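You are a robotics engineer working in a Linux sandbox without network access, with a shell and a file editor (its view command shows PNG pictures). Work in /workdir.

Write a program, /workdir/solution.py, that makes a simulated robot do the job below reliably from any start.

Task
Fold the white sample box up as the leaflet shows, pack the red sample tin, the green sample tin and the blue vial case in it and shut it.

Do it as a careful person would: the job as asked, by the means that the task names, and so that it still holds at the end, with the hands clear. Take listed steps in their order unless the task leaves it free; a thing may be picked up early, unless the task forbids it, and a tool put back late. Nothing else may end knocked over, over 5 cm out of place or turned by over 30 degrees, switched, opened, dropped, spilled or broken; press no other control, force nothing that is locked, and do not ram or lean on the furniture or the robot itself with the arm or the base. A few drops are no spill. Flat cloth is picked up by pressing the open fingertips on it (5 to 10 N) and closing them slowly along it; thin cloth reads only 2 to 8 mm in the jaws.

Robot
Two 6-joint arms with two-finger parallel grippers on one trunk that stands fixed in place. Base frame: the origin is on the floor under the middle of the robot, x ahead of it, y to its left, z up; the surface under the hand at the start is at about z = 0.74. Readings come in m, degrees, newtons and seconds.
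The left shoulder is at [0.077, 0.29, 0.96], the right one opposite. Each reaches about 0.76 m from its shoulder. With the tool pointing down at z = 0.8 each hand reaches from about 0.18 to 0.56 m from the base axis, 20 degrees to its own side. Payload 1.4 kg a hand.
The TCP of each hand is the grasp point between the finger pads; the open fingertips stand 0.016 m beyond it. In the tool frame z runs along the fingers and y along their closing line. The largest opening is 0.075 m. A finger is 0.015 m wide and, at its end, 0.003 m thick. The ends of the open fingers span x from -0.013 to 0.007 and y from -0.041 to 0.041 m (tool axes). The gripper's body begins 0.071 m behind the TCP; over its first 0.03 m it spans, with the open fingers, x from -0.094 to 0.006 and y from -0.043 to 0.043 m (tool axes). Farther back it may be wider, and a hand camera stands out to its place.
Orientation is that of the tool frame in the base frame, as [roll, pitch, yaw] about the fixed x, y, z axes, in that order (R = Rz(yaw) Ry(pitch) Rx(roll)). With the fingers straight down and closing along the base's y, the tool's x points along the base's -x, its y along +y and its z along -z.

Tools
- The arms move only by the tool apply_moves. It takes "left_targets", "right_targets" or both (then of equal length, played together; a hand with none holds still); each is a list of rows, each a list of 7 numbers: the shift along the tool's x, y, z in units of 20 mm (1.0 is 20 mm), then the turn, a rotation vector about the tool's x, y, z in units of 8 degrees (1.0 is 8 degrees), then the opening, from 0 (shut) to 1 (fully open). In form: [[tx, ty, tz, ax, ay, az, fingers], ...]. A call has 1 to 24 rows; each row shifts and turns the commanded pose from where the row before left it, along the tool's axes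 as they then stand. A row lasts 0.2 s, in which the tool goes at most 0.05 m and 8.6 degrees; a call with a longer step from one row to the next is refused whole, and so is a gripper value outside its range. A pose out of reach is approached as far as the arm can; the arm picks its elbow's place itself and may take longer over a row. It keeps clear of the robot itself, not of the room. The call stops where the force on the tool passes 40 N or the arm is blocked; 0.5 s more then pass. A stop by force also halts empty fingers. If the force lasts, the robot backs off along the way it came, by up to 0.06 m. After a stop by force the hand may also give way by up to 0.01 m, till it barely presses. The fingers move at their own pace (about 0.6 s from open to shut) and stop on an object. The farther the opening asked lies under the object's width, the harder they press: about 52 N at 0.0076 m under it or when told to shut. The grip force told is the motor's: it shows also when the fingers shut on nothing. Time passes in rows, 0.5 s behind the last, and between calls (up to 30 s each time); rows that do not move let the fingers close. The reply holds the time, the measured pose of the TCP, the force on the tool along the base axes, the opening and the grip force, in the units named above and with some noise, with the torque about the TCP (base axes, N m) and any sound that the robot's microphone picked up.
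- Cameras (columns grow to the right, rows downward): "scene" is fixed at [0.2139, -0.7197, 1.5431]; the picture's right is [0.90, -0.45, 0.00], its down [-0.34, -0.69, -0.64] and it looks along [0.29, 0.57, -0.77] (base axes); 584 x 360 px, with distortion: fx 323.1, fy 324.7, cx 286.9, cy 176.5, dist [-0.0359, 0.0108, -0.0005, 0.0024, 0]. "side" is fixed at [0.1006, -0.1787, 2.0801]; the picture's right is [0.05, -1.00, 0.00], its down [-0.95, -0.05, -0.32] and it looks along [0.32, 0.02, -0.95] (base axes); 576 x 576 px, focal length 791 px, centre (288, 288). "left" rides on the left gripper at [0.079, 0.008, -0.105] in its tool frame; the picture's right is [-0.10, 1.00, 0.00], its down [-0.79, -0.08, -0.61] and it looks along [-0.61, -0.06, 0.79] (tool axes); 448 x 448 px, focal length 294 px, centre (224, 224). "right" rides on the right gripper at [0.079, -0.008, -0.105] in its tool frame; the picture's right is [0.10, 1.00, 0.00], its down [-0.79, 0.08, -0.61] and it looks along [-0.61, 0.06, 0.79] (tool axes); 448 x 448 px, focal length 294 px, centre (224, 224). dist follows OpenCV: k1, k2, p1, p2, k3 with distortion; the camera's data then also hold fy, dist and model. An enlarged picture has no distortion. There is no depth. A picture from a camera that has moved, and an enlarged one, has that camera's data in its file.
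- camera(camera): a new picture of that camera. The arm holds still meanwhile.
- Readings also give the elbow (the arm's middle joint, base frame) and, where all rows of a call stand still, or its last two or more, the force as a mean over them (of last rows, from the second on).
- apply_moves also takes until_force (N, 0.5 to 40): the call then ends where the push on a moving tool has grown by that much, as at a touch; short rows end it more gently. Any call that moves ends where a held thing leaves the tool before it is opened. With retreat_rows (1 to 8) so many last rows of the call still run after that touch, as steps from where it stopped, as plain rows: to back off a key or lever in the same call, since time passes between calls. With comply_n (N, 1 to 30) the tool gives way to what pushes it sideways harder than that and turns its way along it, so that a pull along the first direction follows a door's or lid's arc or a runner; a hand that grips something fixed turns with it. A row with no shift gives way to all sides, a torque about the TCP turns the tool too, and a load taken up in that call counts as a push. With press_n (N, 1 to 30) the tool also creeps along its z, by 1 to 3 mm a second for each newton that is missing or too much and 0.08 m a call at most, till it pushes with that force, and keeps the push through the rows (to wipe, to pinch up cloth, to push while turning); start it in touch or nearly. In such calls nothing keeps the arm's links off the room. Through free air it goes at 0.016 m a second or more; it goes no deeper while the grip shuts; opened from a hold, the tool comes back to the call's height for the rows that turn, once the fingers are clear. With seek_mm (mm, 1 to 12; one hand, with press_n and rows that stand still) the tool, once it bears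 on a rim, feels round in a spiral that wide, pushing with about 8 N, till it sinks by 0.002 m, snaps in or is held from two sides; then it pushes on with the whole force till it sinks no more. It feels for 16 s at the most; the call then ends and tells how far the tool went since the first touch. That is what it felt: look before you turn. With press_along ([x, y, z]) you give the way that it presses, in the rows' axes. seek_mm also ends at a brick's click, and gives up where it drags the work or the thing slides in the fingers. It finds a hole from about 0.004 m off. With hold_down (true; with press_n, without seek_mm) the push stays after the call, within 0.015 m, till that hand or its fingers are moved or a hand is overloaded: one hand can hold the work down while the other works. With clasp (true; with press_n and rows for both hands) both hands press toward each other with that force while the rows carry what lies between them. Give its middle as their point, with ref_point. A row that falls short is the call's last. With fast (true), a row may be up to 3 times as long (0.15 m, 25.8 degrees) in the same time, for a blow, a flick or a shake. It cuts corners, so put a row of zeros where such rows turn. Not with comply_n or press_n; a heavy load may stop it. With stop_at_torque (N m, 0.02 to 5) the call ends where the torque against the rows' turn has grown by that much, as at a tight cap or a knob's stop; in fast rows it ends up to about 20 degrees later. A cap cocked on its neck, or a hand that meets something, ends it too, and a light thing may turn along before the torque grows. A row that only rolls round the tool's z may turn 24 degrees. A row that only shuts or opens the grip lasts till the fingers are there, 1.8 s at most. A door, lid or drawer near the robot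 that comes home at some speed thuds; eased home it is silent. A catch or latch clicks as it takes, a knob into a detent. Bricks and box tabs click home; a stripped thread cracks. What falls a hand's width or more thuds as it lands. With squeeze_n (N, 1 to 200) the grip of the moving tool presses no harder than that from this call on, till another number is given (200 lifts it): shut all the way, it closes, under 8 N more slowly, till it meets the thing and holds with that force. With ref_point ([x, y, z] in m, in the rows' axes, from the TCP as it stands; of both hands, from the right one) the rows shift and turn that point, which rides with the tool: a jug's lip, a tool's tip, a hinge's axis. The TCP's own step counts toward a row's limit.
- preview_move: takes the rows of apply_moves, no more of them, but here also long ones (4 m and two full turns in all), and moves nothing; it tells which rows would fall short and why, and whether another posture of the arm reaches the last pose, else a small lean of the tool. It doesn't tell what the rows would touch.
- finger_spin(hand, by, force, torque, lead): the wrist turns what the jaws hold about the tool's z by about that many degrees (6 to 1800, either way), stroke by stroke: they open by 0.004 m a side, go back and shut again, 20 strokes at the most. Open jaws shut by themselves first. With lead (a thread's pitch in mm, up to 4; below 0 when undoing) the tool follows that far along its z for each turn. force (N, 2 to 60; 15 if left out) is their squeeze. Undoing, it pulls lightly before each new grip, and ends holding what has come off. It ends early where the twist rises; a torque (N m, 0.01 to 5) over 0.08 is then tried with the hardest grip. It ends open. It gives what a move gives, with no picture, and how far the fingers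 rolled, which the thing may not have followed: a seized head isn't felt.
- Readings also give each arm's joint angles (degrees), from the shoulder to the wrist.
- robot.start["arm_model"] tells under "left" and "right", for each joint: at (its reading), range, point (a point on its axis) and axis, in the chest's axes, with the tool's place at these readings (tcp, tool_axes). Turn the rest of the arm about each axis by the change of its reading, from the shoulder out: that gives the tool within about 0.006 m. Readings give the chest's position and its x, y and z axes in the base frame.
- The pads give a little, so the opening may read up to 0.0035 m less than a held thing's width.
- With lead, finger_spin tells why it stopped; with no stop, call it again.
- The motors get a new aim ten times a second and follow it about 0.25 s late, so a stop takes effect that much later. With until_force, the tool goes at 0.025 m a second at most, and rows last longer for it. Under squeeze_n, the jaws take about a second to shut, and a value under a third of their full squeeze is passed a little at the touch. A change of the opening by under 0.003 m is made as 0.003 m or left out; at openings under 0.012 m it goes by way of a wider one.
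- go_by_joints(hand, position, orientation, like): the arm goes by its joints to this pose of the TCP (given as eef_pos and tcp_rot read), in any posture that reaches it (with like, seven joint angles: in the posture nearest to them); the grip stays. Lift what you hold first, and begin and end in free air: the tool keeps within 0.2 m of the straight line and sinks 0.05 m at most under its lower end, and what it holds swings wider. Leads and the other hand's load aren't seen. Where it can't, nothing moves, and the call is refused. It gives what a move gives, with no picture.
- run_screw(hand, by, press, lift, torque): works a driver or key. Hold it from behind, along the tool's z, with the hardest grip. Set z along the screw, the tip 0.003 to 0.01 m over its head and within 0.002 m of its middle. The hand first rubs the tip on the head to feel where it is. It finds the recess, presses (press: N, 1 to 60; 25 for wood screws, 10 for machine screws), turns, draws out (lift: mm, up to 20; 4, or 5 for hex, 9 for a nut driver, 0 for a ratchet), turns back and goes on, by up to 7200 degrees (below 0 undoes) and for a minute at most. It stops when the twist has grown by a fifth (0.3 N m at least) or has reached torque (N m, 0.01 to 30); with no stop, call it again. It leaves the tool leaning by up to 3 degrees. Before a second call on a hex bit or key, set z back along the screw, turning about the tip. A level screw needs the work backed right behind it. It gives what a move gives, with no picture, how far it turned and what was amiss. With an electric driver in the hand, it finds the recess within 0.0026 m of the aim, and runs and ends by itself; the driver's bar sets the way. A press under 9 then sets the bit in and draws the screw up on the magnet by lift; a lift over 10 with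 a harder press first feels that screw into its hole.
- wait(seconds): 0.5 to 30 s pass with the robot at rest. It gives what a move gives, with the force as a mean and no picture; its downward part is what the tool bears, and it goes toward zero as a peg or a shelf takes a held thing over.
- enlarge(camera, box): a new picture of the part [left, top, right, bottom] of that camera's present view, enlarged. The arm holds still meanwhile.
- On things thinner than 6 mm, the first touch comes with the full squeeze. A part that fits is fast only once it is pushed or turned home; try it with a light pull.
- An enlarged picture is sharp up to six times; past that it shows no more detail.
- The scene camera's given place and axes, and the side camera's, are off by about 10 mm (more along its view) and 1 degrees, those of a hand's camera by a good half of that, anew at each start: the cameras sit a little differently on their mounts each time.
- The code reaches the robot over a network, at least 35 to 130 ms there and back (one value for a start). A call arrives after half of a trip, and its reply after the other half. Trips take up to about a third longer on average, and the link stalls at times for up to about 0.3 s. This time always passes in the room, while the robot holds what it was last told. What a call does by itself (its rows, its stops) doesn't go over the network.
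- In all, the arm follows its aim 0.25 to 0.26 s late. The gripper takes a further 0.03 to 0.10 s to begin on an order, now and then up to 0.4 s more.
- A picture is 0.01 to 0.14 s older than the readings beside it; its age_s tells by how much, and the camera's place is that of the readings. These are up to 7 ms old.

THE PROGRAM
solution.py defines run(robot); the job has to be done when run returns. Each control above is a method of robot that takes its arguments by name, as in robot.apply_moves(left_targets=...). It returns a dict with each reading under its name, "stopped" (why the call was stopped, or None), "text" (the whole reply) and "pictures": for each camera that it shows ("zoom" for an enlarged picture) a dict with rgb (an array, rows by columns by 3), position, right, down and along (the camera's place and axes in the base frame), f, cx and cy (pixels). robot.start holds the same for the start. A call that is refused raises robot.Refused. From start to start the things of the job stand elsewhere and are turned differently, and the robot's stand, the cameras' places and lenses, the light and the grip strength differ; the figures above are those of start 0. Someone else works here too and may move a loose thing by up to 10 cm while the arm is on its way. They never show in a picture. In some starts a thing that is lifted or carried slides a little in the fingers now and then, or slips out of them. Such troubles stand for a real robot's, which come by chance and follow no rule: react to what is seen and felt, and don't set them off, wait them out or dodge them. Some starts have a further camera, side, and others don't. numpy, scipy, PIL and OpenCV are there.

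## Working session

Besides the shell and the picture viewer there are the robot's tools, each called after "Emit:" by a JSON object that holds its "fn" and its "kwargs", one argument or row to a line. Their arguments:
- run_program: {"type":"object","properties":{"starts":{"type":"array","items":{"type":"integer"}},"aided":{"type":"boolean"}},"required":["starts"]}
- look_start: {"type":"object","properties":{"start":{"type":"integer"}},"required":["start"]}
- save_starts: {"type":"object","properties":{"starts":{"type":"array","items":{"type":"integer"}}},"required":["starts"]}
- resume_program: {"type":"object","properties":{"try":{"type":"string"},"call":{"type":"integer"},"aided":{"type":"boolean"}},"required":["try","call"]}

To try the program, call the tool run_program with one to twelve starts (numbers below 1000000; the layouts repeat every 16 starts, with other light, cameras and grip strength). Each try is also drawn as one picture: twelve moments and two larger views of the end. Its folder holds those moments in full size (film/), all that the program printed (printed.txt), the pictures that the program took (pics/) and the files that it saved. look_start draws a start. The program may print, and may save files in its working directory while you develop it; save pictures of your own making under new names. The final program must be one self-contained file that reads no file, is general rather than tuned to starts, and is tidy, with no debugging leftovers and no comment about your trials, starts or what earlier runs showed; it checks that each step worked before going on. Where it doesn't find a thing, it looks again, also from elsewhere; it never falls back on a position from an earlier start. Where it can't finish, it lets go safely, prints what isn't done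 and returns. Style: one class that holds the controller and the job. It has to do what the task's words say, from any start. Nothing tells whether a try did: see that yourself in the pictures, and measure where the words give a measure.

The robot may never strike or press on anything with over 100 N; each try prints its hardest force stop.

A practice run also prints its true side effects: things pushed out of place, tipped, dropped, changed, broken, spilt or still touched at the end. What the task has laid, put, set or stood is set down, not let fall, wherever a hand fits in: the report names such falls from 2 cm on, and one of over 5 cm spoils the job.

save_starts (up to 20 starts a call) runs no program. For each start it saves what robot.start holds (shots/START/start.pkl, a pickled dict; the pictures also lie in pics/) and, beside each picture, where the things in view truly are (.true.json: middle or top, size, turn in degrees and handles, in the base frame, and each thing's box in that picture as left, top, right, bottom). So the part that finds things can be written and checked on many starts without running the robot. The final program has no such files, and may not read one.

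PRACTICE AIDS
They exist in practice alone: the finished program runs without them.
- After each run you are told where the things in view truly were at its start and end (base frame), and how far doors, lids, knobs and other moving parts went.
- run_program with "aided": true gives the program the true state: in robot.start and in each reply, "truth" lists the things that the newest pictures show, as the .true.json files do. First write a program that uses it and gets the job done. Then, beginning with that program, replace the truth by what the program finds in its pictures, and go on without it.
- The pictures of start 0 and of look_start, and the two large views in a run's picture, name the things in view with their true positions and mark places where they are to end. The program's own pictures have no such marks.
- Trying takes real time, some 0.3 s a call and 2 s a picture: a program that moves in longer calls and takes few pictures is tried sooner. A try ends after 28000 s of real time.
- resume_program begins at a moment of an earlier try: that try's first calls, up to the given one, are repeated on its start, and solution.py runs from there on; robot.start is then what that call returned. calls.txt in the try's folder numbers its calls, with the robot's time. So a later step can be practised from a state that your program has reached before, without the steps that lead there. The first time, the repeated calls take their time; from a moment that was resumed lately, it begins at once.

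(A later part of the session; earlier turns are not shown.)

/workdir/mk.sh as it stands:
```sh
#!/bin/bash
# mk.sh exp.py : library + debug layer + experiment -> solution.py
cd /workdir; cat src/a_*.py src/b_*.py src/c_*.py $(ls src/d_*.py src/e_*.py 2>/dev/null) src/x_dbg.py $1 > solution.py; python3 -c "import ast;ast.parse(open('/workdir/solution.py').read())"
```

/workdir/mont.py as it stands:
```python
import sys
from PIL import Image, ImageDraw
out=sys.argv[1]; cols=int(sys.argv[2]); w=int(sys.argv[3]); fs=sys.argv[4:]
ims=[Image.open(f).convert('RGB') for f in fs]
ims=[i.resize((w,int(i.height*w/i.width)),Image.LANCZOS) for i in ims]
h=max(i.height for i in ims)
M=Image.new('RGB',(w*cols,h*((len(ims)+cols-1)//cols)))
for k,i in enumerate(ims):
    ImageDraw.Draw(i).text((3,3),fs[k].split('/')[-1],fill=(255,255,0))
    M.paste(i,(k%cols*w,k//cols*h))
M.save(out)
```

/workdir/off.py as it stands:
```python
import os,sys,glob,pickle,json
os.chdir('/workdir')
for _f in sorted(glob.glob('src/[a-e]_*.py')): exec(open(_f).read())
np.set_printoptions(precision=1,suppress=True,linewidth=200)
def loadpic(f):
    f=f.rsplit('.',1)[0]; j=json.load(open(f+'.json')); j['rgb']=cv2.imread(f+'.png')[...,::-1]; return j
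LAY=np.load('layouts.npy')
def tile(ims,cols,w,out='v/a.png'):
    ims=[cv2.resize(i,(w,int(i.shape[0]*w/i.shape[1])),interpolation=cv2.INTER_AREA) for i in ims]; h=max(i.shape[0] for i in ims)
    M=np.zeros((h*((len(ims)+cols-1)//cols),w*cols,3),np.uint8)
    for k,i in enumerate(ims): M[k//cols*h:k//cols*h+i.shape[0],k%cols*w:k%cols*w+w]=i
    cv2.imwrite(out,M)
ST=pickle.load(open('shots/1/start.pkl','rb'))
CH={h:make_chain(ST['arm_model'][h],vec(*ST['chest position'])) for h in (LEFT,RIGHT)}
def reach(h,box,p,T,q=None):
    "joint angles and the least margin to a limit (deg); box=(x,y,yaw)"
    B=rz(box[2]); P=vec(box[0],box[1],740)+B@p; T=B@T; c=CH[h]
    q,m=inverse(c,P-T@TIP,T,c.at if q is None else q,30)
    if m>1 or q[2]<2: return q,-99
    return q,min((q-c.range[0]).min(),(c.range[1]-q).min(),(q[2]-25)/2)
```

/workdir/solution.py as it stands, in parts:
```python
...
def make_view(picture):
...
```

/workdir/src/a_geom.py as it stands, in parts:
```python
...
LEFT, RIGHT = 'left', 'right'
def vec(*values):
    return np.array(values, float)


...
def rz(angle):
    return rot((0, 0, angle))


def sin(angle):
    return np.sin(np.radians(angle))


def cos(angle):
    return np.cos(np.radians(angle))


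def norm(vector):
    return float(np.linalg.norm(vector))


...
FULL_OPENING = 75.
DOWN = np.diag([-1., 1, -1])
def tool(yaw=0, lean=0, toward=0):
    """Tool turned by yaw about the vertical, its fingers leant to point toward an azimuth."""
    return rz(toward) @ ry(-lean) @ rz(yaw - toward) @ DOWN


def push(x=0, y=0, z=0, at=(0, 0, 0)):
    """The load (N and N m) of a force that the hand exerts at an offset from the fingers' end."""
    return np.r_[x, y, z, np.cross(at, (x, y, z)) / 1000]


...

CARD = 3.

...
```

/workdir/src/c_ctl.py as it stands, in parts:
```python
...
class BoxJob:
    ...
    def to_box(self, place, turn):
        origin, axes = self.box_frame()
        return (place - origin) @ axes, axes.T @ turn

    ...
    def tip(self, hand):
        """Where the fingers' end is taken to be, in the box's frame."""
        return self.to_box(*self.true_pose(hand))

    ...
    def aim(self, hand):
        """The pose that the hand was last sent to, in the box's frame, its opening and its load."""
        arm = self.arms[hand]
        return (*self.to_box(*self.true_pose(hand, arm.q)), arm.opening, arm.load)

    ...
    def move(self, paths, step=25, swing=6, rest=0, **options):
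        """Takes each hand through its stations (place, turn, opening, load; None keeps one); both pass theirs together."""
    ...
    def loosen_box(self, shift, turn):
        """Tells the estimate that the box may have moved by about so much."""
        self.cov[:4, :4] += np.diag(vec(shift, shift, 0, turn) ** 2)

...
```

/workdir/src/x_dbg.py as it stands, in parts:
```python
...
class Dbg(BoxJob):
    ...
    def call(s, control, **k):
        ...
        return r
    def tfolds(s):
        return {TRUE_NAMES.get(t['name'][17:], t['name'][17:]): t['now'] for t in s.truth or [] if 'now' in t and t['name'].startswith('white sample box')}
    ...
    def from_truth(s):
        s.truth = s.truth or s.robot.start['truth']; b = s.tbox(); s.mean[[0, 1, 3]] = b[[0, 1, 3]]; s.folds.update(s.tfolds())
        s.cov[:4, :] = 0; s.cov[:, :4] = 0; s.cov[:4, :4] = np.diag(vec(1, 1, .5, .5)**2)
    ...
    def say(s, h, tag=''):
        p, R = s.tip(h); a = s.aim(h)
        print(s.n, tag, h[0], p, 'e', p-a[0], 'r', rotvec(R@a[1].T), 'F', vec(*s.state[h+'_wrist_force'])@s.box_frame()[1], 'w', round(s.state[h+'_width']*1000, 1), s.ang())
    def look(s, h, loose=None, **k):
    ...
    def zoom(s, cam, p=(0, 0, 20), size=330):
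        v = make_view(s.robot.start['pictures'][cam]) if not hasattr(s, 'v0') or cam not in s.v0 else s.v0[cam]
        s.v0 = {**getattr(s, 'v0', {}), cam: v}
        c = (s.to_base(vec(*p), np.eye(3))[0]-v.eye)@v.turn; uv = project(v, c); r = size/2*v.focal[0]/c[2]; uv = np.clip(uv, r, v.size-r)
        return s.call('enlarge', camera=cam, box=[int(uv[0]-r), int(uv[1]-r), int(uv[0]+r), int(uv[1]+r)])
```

View /workdir/v/a.png

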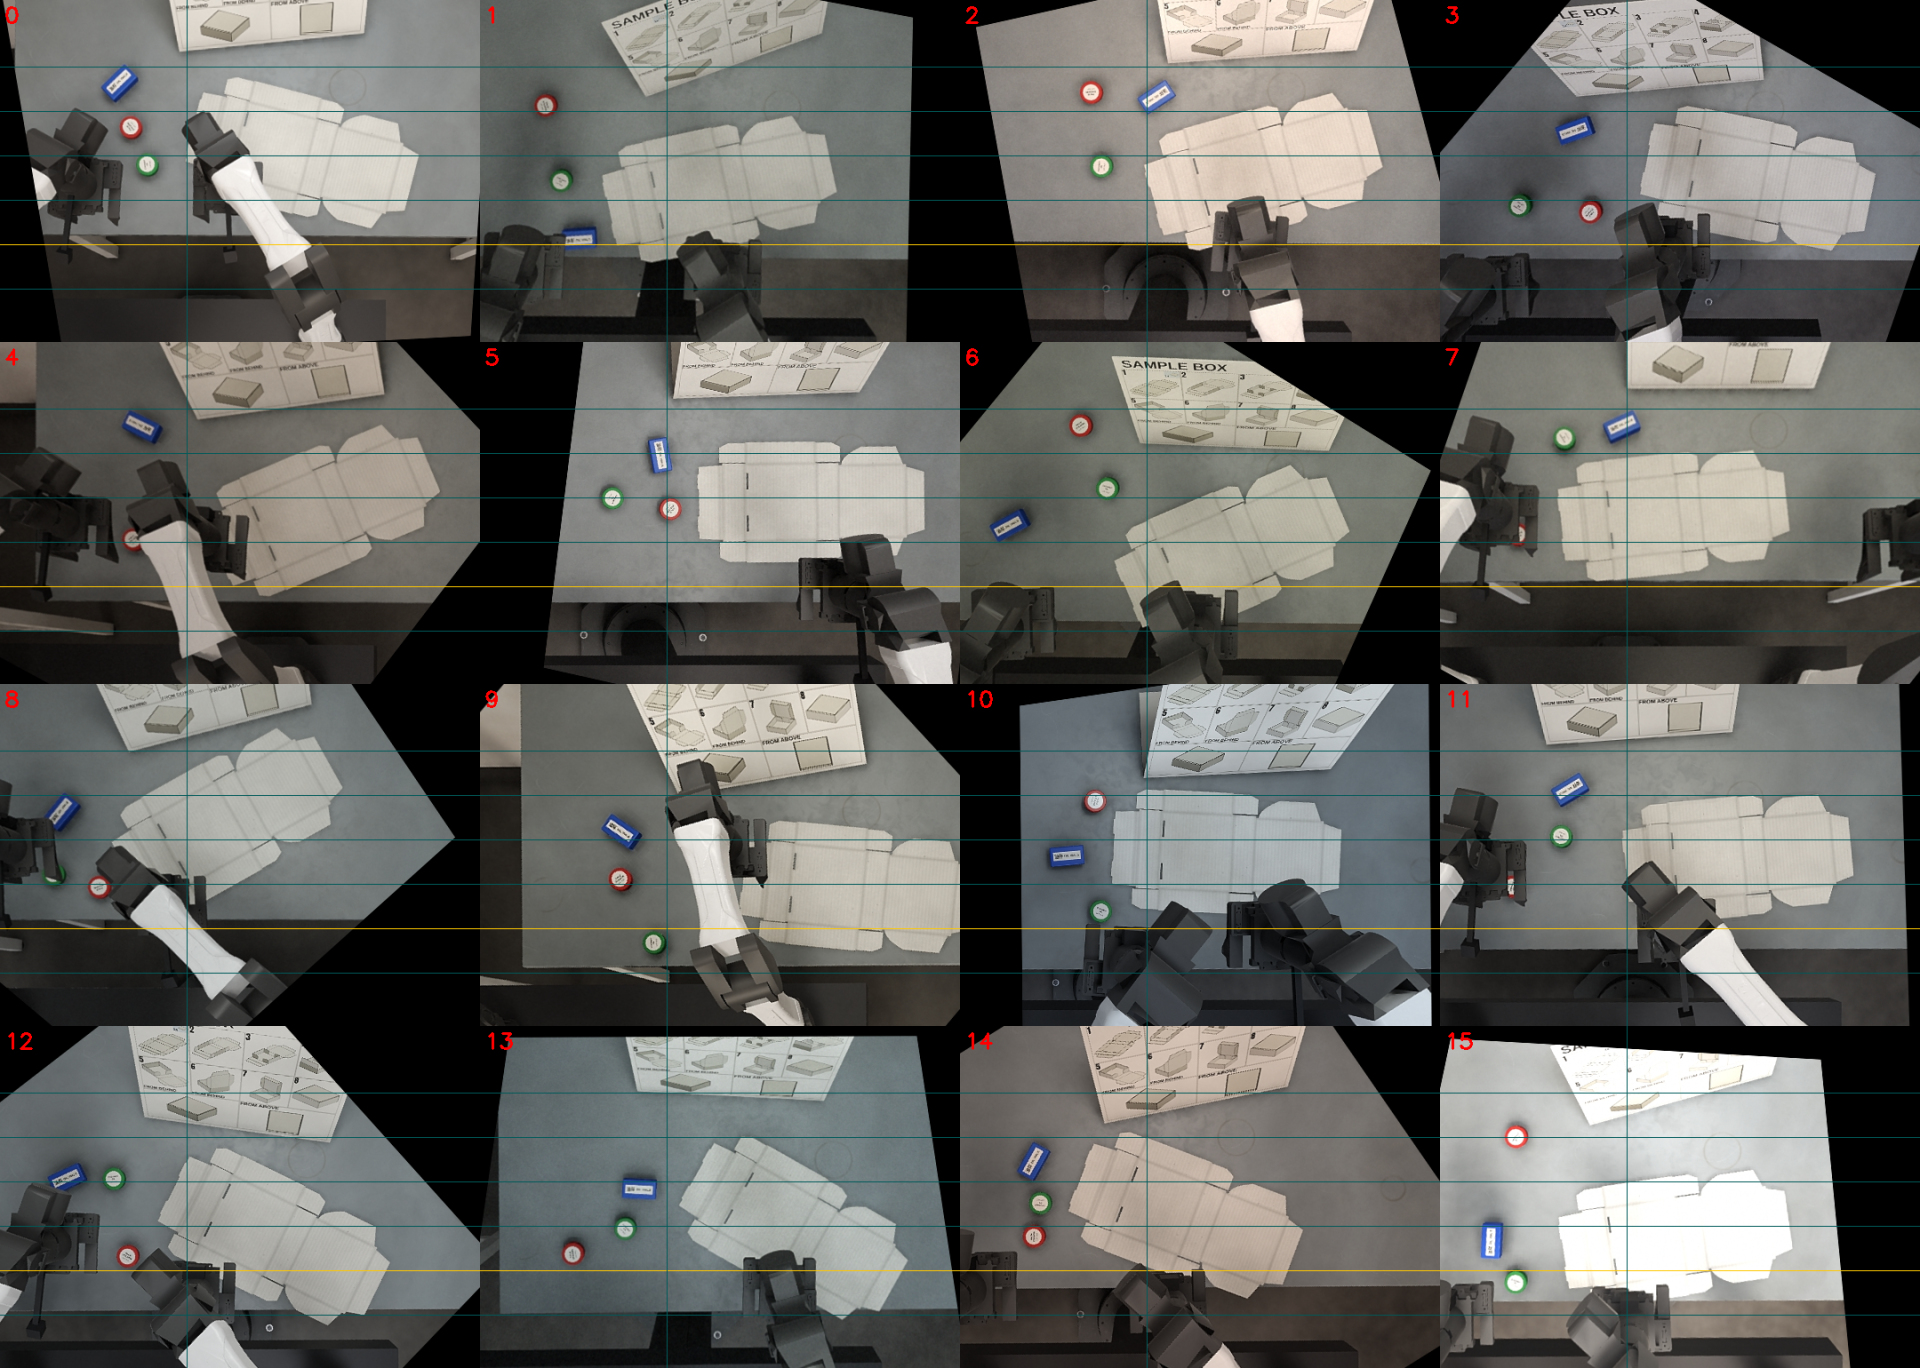

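```bash
cd /workdir
cat > src/d_fold.py <<'E'

    # ------------------------------------------------------------ moving the blank

    def drag(self, hand, spot, goal, yaw):
        """Slides the box to goal (x, y, yaw in the base frame) under two fingertips pressed on it at spot."""
        start, turn = self.mean[[0, 1, 3]], tool(yaw)
        spot = vec(*spot, CARD)
        self.move({hand: [(spot + (0, 0, 25), turn, FULL_OPENING), spot, (None, None, None, push(z=-12))]}, step=30, swing=8)
        shift, twist = vec(*(goal[:2] - start[:2]), 0) @ rz(start[2]), goal[2] - start[2]
        way = shift + rz(twist) @ spot - spot
        pull = way / max(norm(way), 10) * 5
        self.move({hand: [(None, None, None, push(*pull[:2], -12)), (spot + way, rz(twist) @ turn)]}, step=18, swing=4)
        self.move({hand: [(None, None, None, push()), spot + way + (0, 0, 70)]}, step=35, rest=1)
        self.mean[[0, 1, 3]] = goal
        self.loosen_box(3 + .05 * norm(way), 2 + .15 * abs(twist))

    # ------------------------------------------------------------ folding a flat panel up

    def ratchet(self, hand, hinge, outward, length, yaw, roll, angle, target):
        """Folds a panel from angle to target with one hand.

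        One fingertip pins the card inside the crease; the other pad is squeezed against the panel's edge
        and carries it up as the hand rolls about the pinning tip. The hand opens, rolls back and bites
        again till the jaws come to the opening at which the panel has the target angle.
        """
        out, up = rz(outward)[:, 0], vec(0, 0, 1)

        def edge(fold):
            return vec(length * cos(fold) + CARD / 2 * sin(fold), length * sin(fold) - CARD / 2 * (1 + cos(fold)))

        inset = min(FULL_OPENING - 5 - edge(angle)[0], 32)
        pin = vec(*hinge, CARD) - inset * out
        folds = np.arange(0., target + 1)

        def bite(fold, lean):
            """The opening at which the pad meets the edge, and how far up the pad."""
            reach, height = edge(fold)
            return (reach + inset) * cos(lean) + height * sin(lean), height * cos(lean) - (reach + inset) * sin(lean)

        def station(lean, width, opening, force, share=1.):
            half = (out * cos(lean) + up * sin(lean)) * width / 2
            return pin + half, tool(yaw, lean, outward), opening, push(z=-force, at=-half * share)

        last = bite(target, roll)[0]
        for stroke in range(4):
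            lean, share = (-2.3, .15) if angle < 14 else (2, 1)
            width, height = bite(angle, lean)
            down = station(lean, FULL_OPENING, FULL_OPENING, 0)
            if stroke == 0:
                self.move({hand: [(down[0] + up * (28 + edge(angle)[1]), *down[1:])]}, step=35, swing=8)
                self.move({hand: [down, station(lean, FULL_OPENING, FULL_OPENING, 20, share)]}, step=15)
            else:
                self.move({hand: [station(lean, FULL_OPENING, FULL_OPENING, 20, share)]}, swing=8)
            path = [station(lean, FULL_OPENING + (width - FULL_OPENING) * part, last, 22, share) for part in (.1, .4, .7, 1, 1)]
            for lean in np.linspace(lean, roll, 8)[1:]:
                widths, heights = bite(folds, lean)
                path.append(station(lean, max(widths[np.argmax(np.r_[heights[:-1] >= height, True])], last), last, 28))
            self.move({hand: path}, swing=8, squeeze_n=12, rest=1)
            width = self.state[hand + '_width'] * 1000
            peak = folds[np.argmin(np.abs(bite(folds, roll)[0] - width) + 99 * (folds < roll))]
            self.trace(hand, f'stroke last={last:.0f} peak={peak:.0f}')
            finished = width < last + 1.5
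            self.move({hand: [station(roll, (width + FULL_OPENING) / 2, FULL_OPENING, 12),
                              station(roll, FULL_OPENING, FULL_OPENING, 0 if finished else 12)]}, squeeze_n=200)
            angle = max(peak - SPRING_BACK, 8)
            if finished:
                break
        place, turn = self.aim(hand)[:2]
        self.move({hand: [(place - 45 * turn[:, 2], None, None, push()), (vec(*hinge, 85), tool(yaw))]}, step=30, swing=8, rest=2)
        self.loosen_box(4, 1.5)
        return angle
E
sed -i 's/^CARD = 3.$/CARD = 3.\nSPRING_BACK = 20.   # a crease opens by about so many degrees when it is let go/' src/a_geom.py
cat >> src/x_dbg.py <<'E'
    def trace(s, h, tag): s.say(h, tag)
E
cat > exp/p7.py <<'E'


def run(robot):
    s = Dbg(robot); s.from_truth(); R = RIGHT; L = LEFT
    s.move({L: [(s.to_box(vec(300, 380, 950), DOWN))], R: [(vec(-20, -20, 80), tool(0))]}, rest=3)
    s.look(R)
    s.drag(R, (-20, -40), vec(400, -140, 5), 20); s.say(R, 'dragged'); s.look(R)
    for nm, hinge, az, Ln, yaw, roll in (('near side', (-86.5, 0), 180, 49.3, 90, 32), ('far side', (86.5, -20), 0, 49.3, 90, 40), ('inner', (0, 137.5), 90, 46.4, 0, 40),
        ('near wing', (-82.3, -221), 180, 40.6, 90, 36), ('far wing', (82.3, -221), 0, 40.6, 90, 40), ('flap', (0, -283.2), -90, 40.1, 0, 40)):
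        s.move({R: [(vec(*hinge, 90)+10*rz(az)[:, 0], tool(yaw))]}, step=35, swing=8, rest=2); s.look(R)
        s.folds[nm] = s.ratchet(R, hinge, az, Ln, yaw, roll, 0, 110)
        s.call('camera', camera='scene'); s.folds.update(s.tfolds()); s.say(R, nm); s.look(R, {nm: 10})
    s.move({R: [(vec(-100, -350, 200), tool(0))]}); s.zoom('scene', (0, -60, 0), 560); s.zoom('side', (0, -60, 0), 560)
E
./mk.sh exp/p7.py
```

```text
(no output)
```

Emit:
{"fn": "run_program", "kwargs": {
  "starts": [15],
  "aided": true
}}

```text
start 15: the program crashed; ended at 50 s after 31 calls; force stops 0; side effects: none; picture: runs/017_start15/film.png
truly, at the start (base frame, m): white sample box middle [0.353, -0.045, 0.741], turned -172.0 degrees; red sample tin middle [0.588, 0.24, 0.75], turned 145.0 degrees; white sample box inside top [0.353, -0.047, 0.743], turned -172.0 degrees; green sample tin middle [0.267, 0.242, 0.75], turned -108.0 degrees; blue vial case middle [0.358, 0.295, 0.75], turned -3.0 degrees; white sample box right side middle [0.243, -0.061, 0.741], turned to 0.0 degrees (shut 90.0, open 0.0); white sample box right front ear middle [0.228, 0.045, 0.741], turned to -0.0 degrees (shut 90.0, open 0.0); white sample box front wall middle [0.338, 0.06, 0.741], turned to -0.0 degrees (shut 90.0, open 0.0); white sample box wall top middle [0.334, 0.088, 0.741], turned to -0.0 degrees (shut 90.0, open 0.0); white sample box inner wall middle [0.33, 0.115, 0.741], turned to 0.0 degrees (shut 90.0, open 0.0); white sample box right back ear middle [0.258, -0.166, 0.741], turned to 0.0 degrees (shut 90.0, open 0.0); white sample box back wall middle [0.368, -0.15, 0.741], turned to -0.0 degrees (shut 90.0, open 0.0); white sample box left side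 middle [0.463, -0.029, 0.741], turned to 0.0 degrees (shut 90.0, open 0.0); white sample box left front ear middle [0.447, 0.077, 0.741], turned to -0.0 degrees (shut 90.0, open 0.0); white sample box left back ear middle [0.478, -0.134, 0.741], turned to 0.0 degrees (shut 90.0, open 0.0); white sample box right lid wing middle [0.283, -0.268, 0.741], turned to 0.0 degrees (shut 90.0, open 0.0)
truly, at the end (base frame, m): white sample box middle [0.376, -0.1, 0.742], turned -173.0 degrees; red sample tin middle [0.588, 0.24, 0.75], turned 145.0 degrees; white sample box inside top [0.376, -0.101, 0.743], turned -173.0 degrees; green sample tin middle [0.267, 0.242, 0.75], turned -108.0 degrees; blue vial case middle [0.358, 0.295, 0.75], turned -3.0 degrees; white sample box left side middle [0.484, -0.087, 0.752], turned to 25.1 degrees (shut 90.0, open 0.0); white sample box left back ear middle [0.496, -0.192, 0.752], turned to 0.3 degrees (shut 90.0, open 0.0); white sample box left front ear middle [0.472, 0.02, 0.752], turned to 0.3 degrees (shut 90.0, open 0.0); white sample box back wall middle [0.389, -0.205, 0.742], turned to -0.0 degrees (shut 90.0, open 0.0); white sample box front wall middle [0.364, 0.006, 0.742], turned to 0.1 degrees (shut 90.0, open 0.0); white sample box wall top middle [0.361, 0.034, 0.742], turned to -0.0 degrees (shut 90.0, open 0.0); white sample box left lid wing middle [0.501, -0.297, 0.742], turned to 0.1 degrees (shut 90.0, open 0.0); white sample box right side middle [0.269, -0.112, 0.754], turned to 29.6 degrees (shut 90.0, open 0.0); white sample box inner wall middle [0.358, 0.061, 0.742], turned to 0.0 degrees (shut 90.0, open 0.0); white sample box lid middle [0.4, -0.306, 0.741], turned to 0.0 degrees (shut 90.0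, open 0.0); white sample box right back ear middle [0.282, -0.217, 0.754], turned to 0.2 degrees (shut 90.0, open 0.0)
truly, parts that move: white sample box right side turns from 90 (shut) to 0 (open) degrees: 0 at the start, 0 to 62.8 on the way, 29.6 at the end; white sample box right front ear turns from 90 (shut) to 0 (open) degrees: -0 at the start, -0 to -0 on the way, -0 at the end; white sample box front wall turns from 90 (shut) to 0 (open) degrees: -0 at the start, -0 to 0.2 on the way, 0.1 at the end; white sample box wall top turns from 90 (shut) to 0 (open) degrees: -0 at the start, -0 to -0 on the way, -0 at the end; white sample box inner wall turns from 90 (shut) to 0 (open) degrees: 0 at the start, 0 to 0 on the way, 0 at the end; white sample box right back ear turns from 90 (shut) to 0 (open) degrees: 0 at the start, 0 to 0.3 on the way, 0.2 at the end; white sample box back wall turns from 90 (shut) to 0 (open) degrees: -0 at the start, -0 to 0.2 on the way, -0 at the end; white sample box left side turns from 90 (shut) to 0 (open) degrees: 0 at the start, 0 to 25.1 on the way, 25.1 at the end
4 look r ok 134 / 146 dp [-1.7 -9.8 -2.3] dr [-1.3  2.7  0.4] 
7 dragged r [-18.1 -37.9  77.7] e [1.9 2.1 4.7] r [ 0.3 -0.9 -0.3] F [ 0.7 -0.7 -1.4] w 74.9  | d [-13.  42.  -0.5  1. ] t0
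8 look r BAD 40 / 127 dp [ 0.  0. -0.] dr [ 0. -0. -0.] 
10 look r ok 218 / 220 dp [ 12.4 -44.8  -1.2] dr [-1.  -0.  -0.2] 
13 stroke last=28 peak=70 r [-98.4  -4.4  12.4] e [-5.3 -4.4 -7.7] r [-1.1  1.1  0.8] F [-3.4 -1.1 25.1] w 56.6 ns=46 | d [ 2.9 4. -0.5 1.5] t0
16 stroke last=28 peak=79 r [-98.4  -5.5  11.5] e [-17.7  -5.5  -0.8] r [-1.4  3.8  0.8] F [-5.6 -1.7 28. ] w 51.7 ns=57 | d [ 2.9 4. -0.5 1.5] t0
19 stroke last=28 peak=84 r [-99.7  -6.4  10.7] e [-21.8  -6.4   0.2] r [-1.6  4.6  0.3] F [-5.9 -1.  27.5] w 48.3 ns=62 | d [ 1.9 4. -0.5 1.5] t0
22 stroke last=28 peak=86 r [-100.9   -6.6   10.7] e [-23.1  -6.6   0.1] r [-2.   5.1  0.6] F [-5.4 -0.8 26.4] w 46.7 ns=63 | d [ 1.9 4. -0.5 1.5] t0
25 near side r [-87.8  -0.5  84. ] e [-1.3 -0.6 -1. ] r [ 0.2  0.3 -0.1] F [ 4.7  2.  -0.4] w 74.9 ns=30 | d [ 3.9 5. -0.5 0.5] t0
26 look r ok 193 / 202 dp [-0.9 -3.6 -0.1] dr [-0.1  0.   0.1] ns=31
28 look r ok 209 / 211 dp [0.9 2.5 2. ] dr [0.  0.  0.1] 
   MSG 31 stops so far: 1
   MSG 31 stopped in row 13 (right hand): the arm was blocked; the commanded pose is now the measured one
Traceback (most recent call last):
  File "solution.py", line 670, in run
    s.folds[nm] = s.ratchet(R, hinge, az, Ln, yaw, roll, 0, 110)
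                  ~~~~~~~~~^^^^^^^^^^^^^^^^^^^^^^^^^^^^^^^^^^^^^
  File "solution.py", line 595, in ratchet
    self.move({hand: path}, swing=8, squeeze_n=12, rest=1)
    ~~~~~~~~~^^^^^^^^^^^^^^^^^^^^^^^^^^^^^^^^^^^^^^^^^^^^^
  File "solution.py", line 465, in move
    raise Unfinished(f'a move was cut short ({trouble})')
<run_path>.Unfinished: a move was cut short (stopped in row 13 (right hand): the arm was blocked; the commanded pose is now the measured one)
```

```bash
cd /workdir; sed -n '1,3p;24,30p' runs/017_start15/calls.txt | cut -c1-150; python3 - <<'E'
p='src/x_dbg.py'; t=open(p).read()
t=t.replace("    def tfolds(s):","""    def mark(s, tag):
        import pickle
        d = {k: v for k, v in s.__dict__.items() if k not in ('robot', 'state', 'v0')}
        d['pics0'] = {c: {k: (np.zeros(np.shape(v), np.uint8) if k == 'rgb' else v) for k, v in p.items()} for c, p in getattr(s, 'pics0', None).items()}
        pickle.dump(d, open(f'mark_{tag}.pkl', 'wb')); print(f'MARK {tag} call {s.n} t={s.state["time_s"]:.0f}')
    @classmethod
    def make(c, robot):
        if 'SAVED' not in globals():
            s = c(robot); s.pics0 = robot.start['pictures']; return s
        import pickle, base64, zlib
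        s = c.__new__(c); s.__dict__.update(pickle.loads(zlib.decompress(base64.b64decode(SAVED)))); s.robot = robot; s.state = robot.start
        if 'left_eef_pos' not in s.state: s.call('wait', seconds=.5)
        return s
    def tfolds(s):""")
t=t.replace("make_view(s.robot.start['pictures'][cam])","make_view(s.pics0[cam])")
open(p,'w').write(t)
E
cat > mk.sh <<'E'
#!/bin/bash
# mk.sh exp.py [mark.pkl] : library + debug layer + experiment (+ saved state for resume_program) -> solution.py
cd /workdir; cat src/[a-h]_*.py src/x_dbg.py $1 > solution.py
[ -n "$2" ] && python3 -c "
import base64,zlib,pickle;b=open('$2','rb').read();print('SAVED=%r'%base64.b64encode(zlib.compress(b)));import sys;print('resume at call',pickle.loads(b)['n'],file=sys.stderr)" >> solution.py
python3 -c "import ast;ast.parse(open('/workdir/solution.py').read())"
E
cat > exp/p8.py <<'E'


def run(robot):
    s = Dbg.make(robot); R = RIGHT; L = LEFT; nm = 'near side'
    if 'SAVED' not in globals():
        s.from_truth()
        s.move({L: [(s.to_box(vec(300, 380, 950), DOWN))], R: [(vec(-20, -20, 80), tool(0))]}, rest=3)
        s.look(R)
        p = vec(-20, -40, 3)
        s.move({R: [(p+(0, 0, 25), tool(20)), p, (None, None, None, push(z=-14))]}); s.say(R, 'press')
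        for k in range(1, 5):
            s.move({R: [(p+k*vec(15, 0, 0), None, None, push(7, 0, -14))]}); s.say(R, 'drag')
        s.move({R: [(None, None, None, push()), s.aim(R)[0]+(0, 0, 70)]}); s.from_truth()
        s.move({R: [(vec(-95, -20, 90), tool(90))]}, step=35, swing=8, rest=2); s.look(R)
        s.ratchet(R, (-86.5, -20), 180, 49.3, 90, 32, 0, 50); s.from_truth(); s.say(R, 'done')
        s.move({R: [(vec(-100, -200, 120), tool(50))], L: [(vec(0, 60, 80), tool(-20, 25, -90))]}, rest=3); s.look(L)
        s.move({L: [(vec(0, 68, 30), tool(0, 30, -90), 0)]}, rest=2); s.look(L)
        s.move({L: [vec(0, 68, 4), (None, None, None, push(z=-15))]}, step=12); s.say(L, 'hold'); s.from_truth()
        s.mark('held')
    Y = -40
    def edge(th, inward, up=0): return vec(-(86.5+(49.3-inward)*cos(th)), Y, (49.3-inward)*sin(th)+up)
    for th in (60, 75, 90, 105, 120, 135, 150):
        a = s.tfolds()[nm]
        s.move({R: [(edge(a, 0, 40)+vec(-20, 0, 0), tool(60, 15, 0), 0, push()), edge(a, 0, -11)+vec(-16, 0, 0)]})
        s.move({R: [(edge(t, 0, -11)+vec(3, 0, 0) if t < 90 else edge(t, 10), None, None, push(4, 0, -1)) for t in np.linspace(a, th, 6)]}, step=10); s.say(R, f'th{th}')
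        if th == 105: s.call('wait', seconds=10); s.say(R, 'held')
        s.move({R: [(edge(th-50, -5, 5), None, None, push())]}, step=8); s.say(R, 'off')
        if th in (90, 135): s.zoom('scene')
    s.call('wait', seconds=20); s.say(R, 'wait')
E
./mk.sh exp/p8.py
```

```text
1 0.8 s go_by_joints
2 1.6 s go_by_joints
3 4.0 s apply_moves
24 40.4 s apply_moves
25 40.5 s camera
26 40.5 s camera
27 42.9 s apply_moves
28 43.0 s camera
29 44.0 s apply_moves
30 45.9 s apply_moves
```

Emit:
{"fn": "run_program", "kwargs": {
  "starts": [15],
  "aided": true
}}

```text
start 15: the program crashed; ended at 22 s after 16 calls; force stops 0; side effects: none; picture: runs/018_start15/film.png
truly, at the start (base frame, m): white sample box middle [0.353, -0.045, 0.741], turned -172.0 degrees; red sample tin middle [0.588, 0.24, 0.75], turned 145.0 degrees; white sample box inside top [0.353, -0.047, 0.743], turned -172.0 degrees; green sample tin middle [0.267, 0.242, 0.75], turned -108.0 degrees; blue vial case middle [0.358, 0.295, 0.75], turned -3.0 degrees; white sample box right side middle [0.243, -0.061, 0.741], turned to 0.0 degrees (shut 90.0, open 0.0); white sample box right front ear middle [0.228, 0.045, 0.741], turned to -0.0 degrees (shut 90.0, open 0.0); white sample box front wall middle [0.338, 0.06, 0.741], turned to -0.0 degrees (shut 90.0, open 0.0); white sample box wall top middle [0.334, 0.088, 0.741], turned to -0.0 degrees (shut 90.0, open 0.0); white sample box inner wall middle [0.33, 0.115, 0.741], turned to 0.0 degrees (shut 90.0, open 0.0); white sample box right back ear middle [0.258, -0.166, 0.741], turned to 0.0 degrees (shut 90.0, open 0.0); white sample box back wall middle [0.368, -0.15, 0.741], turned to -0.0 degrees (shut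 90.0, open 0.0); white sample box left side middle [0.463, -0.029, 0.741], turned to 0.0 degrees (shut 90.0, open 0.0); white sample box left front ear middle [0.447, 0.077, 0.741], turned to -0.0 degrees (shut 90.0, open 0.0); white sample box left back ear middle [0.478, -0.134, 0.741], turned to 0.0 degrees (shut 90.0, open 0.0); white sample box right lid wing middle [0.283, -0.268, 0.741], turned to 0.0 degrees (shut 90.0, open 0.0)
truly, at the end (base frame, m): white sample box middle [0.407, -0.032, 0.741], turned -174.0 degrees; red sample tin middle [0.588, 0.24, 0.75], turned 145.0 degrees; white sample box inside top [0.407, -0.034, 0.743], turned -174.0 degrees; green sample tin middle [0.267, 0.242, 0.75], turned -108.0 degrees; blue vial case middle [0.358, 0.295, 0.75], turned -3.0 degrees; white sample box right side middle [0.298, -0.043, 0.748], turned to 15.1 degrees (shut 90.0, open 0.0); white sample box right back ear middle [0.309, -0.148, 0.748], turned to 0.5 degrees (shut 90.0, open 0.0); white sample box back wall middle [0.418, -0.138, 0.742], turned to 0.1 degrees (shut 90.0, open 0.0); white sample box right front ear middle [0.287, 0.064, 0.748], turned to 0.0 degrees (shut 90.0, open 0.0); white sample box front wall middle [0.396, 0.074, 0.742], turned to 0.3 degrees (shut 90.0, open 0.0); white sample box wall top middle [0.393, 0.101, 0.742], turned to -0.0 degrees (shut 90.0, open 0.0); white sample box right lid wing middle [0.329, -0.252, 0.742], turned to 0.1 degrees (shut 90.0, open 0.0); white sample box left side middle [0.518, -0.021, 0.742], turned to 0.5 degrees (shut 90.0, open 0.0); white sample box lid middle [0.429, -0.238, 0.742], turned to -0.2 degrees (shut 90.0, open 0.0); white sample box inner wall middle [0.391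, 0.129, 0.742], turned to -0.0 degrees (shut 90.0, open 0.0); white sample box left back ear middle [0.529, -0.126, 0.742], turned to 0.2 degrees (shut 90.0, open 0.0)
truly, parts that move: white sample box right side turns from 90 (shut) to 0 (open) degrees: 0 at the start, 0 to 15.1 on the way, 15.1 at the end; white sample box right front ear turns from 90 (shut) to 0 (open) degrees: -0 at the start, -0 to -0 on the way, 0 at the end; white sample box front wall turns from 90 (shut) to 0 (open) degrees: -0 at the start, -0 to 0.4 on the way, 0.3 at the end; white sample box wall top turns from 90 (shut) to 0 (open) degrees: -0 at the start, -0 to -0 on the way, -0 at the end; white sample box inner wall turns from 90 (shut) to 0 (open) degrees: 0 at the start, 0 to 0 on the way, -0 at the end; white sample box right back ear turns from 90 (shut) to 0 (open) degrees: 0 at the start, 0 to 0.5 on the way, 0.5 at the end; white sample box back wall turns from 90 (shut) to 0 (open) degrees: -0 at the start, -0 to 0.2 on the way, 0.1 at the end; white sample box left side turns from 90 (shut) to 0 (open) degrees: 0 at the start, 0 to 0.5 on the way, 0.5 at the end
4 look r ok 134 / 146 dp [-1.7 -9.8 -2.3] dr [-1.3  2.7  0.4] 
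5 press r [-26.7 -42.8  -0.2] e [-6.7 -2.8 -3.2] r [-0.6  1.1  0.3] F [ 0.8 -1.  14.9] w 74.9  | d [ 0.2 0. -0.5 0.1] t0
6 drag r [ -6.6 -43.7  -1. ] e [-0.1 -5.2 -3.2] r [-0.8  0.7  1.4] F [-7.3 -1.6 13.5] w 74.9  | d [13.2 3. -0.5 0.1] t0
7 drag r [ 10.5 -42.7  -1.2] e [ 0.5 -2.7 -4.2] r [-0.1 -0.4  1.1] F [-9.9 -2.  12.9] w 74.9  | d [27.2 6. -0.5 -0.9] t0
8 drag r [ 28.5 -42.   -1.6] e [ 3.5 -2.  -4.6] r [-0.2 -0.5  0.9] F [-10.9  -3.7  13.2] w 74.9  | d [42.2 10. -0.5 -1.9] t0
9 drag r [ 42.5 -40.8  -2. ] e [ 2.5 -0.8 -5. ] r [-0.1 -0.5  1. ] F [-8.7 -2.9 15.4] w 74.9  | d [54.2 13. -0.5 -1.9] t0
12 look r ok 208 / 210 dp [ 1.9 -4.4 -1.4] dr [-0.8 -0.2  0.4] 
15 stroke last=64 peak=50 r [-98.4 -26.4  12.7] e [-5.2 -6.4 -7.4] r [-1.9  1.   0.2] F [-3.6 -1.5 25.9] w 63.1 ns=15 | d [-0.6 -0.3 -0.6 0.3] t0
Traceback (most recent call last):
  File "solution.py", line 687, in run
    s.ratchet(R, (-86.5, -20), 180, 49.3, 90, 32, 0, 50); s.from_truth(); s.say(R, 'done')
    ~~~~~~~~~^^^^^^^^^^^^^^^^^^^^^^^^^^^^^^^^^^^^^^^^^^^
  File "solution.py", line 606, in ratchet
    self.move({hand: [(place - 45 * turn[:, 2], None, None, push()), (vec(*hinge, 85), tool(yaw))]}, step=30, swing=8, rest=2)
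    ~~~~~~~~~^^^^^^^^^^^^^^^^^^^^^^^^^^^^^^^^^^^^^^^^^^^^^^^^^^^^^^^^^^^^^^^^^^^^^^^^^^^^^^^^^^^^^^^^^^^^^^^^^^^^^^^^^^^^^^^^^
  File "solution.py", line 455, in move
    poses = {hand: self.command_for(self.arms[hand], start[0] + (goal[0] - start[0]) * part,
                   ~~~~~~~~~~~~~~~~^^^^^^^^^^^^^^^^^^^^^^^^^^^^^^^^^^^^^^^^^^^^^^^^^^^^^^^^^
  File "solution.py", line 435, in command_for
    raise Unfinished(f'a pose is out of reach {np.round(q)} {miss:.0f}')
<run_path>.Unfinished: a pose is out of reach [ 40.  63.  53.  89.  73. -60.] 0
```

```bash
cd /workdir && ls && ls src exp runs && cat mk.sh last.sh
```

```text
cal.pkl
dev.py
exp
kin.py
last.sh
layouts.npy
lib0.py
lib1.py
mk.sh
mont.py
off.py
old
pics
runs
shots
solution.py
src
start0
v
vis.py
exp:
p1.py
p2.py
p3.py
p4.py
p5.py
p6.py
p7.py
p8.py

runs:
002_start0
004_start1
005_start1
005_start18
006_start1
007_start1
008_start1
009_start1
010_start1
010_start15
010_start7
011_start1
012_start1
013_start15
014_start1
015_start1
016_start15
017_start15
018_start15

src:
a_geom.py
b_vision.py
c_ctl.py
d_fold.py
x_dbg.py
#!/bin/bash
# mk.sh exp.py [mark.pkl] : library + debug layer + experiment (+ saved state for resume_program) -> solution.py
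cd /workdir; cat src/[a-h]_*.py src/x_dbg.py $1 > solution.py
[ -n "$2" ] && python3 -c "
import base64,zlib,pickle;b=open('$2','rb').read();print('SAVED=%r'%base64.b64encode(zlib.compress(b)));import sys;print('resume at call',pickle.loads(b)['n'],file=sys.stderr)" >> solution.py
python3 -c "import ast;ast.parse(open('/workdir/solution.py').read())"
#!/bin/bash
# last.sh [cols] [w]: montage of the newest run's pictures
d=$(ls -dt /workdir/runs/* | head -1); python3 /workdir/mont.py /workdir/v/a.png ${1:-4} ${2:-400} $(ls $d/pics/*.png | grep -v /000_); echo $d
```

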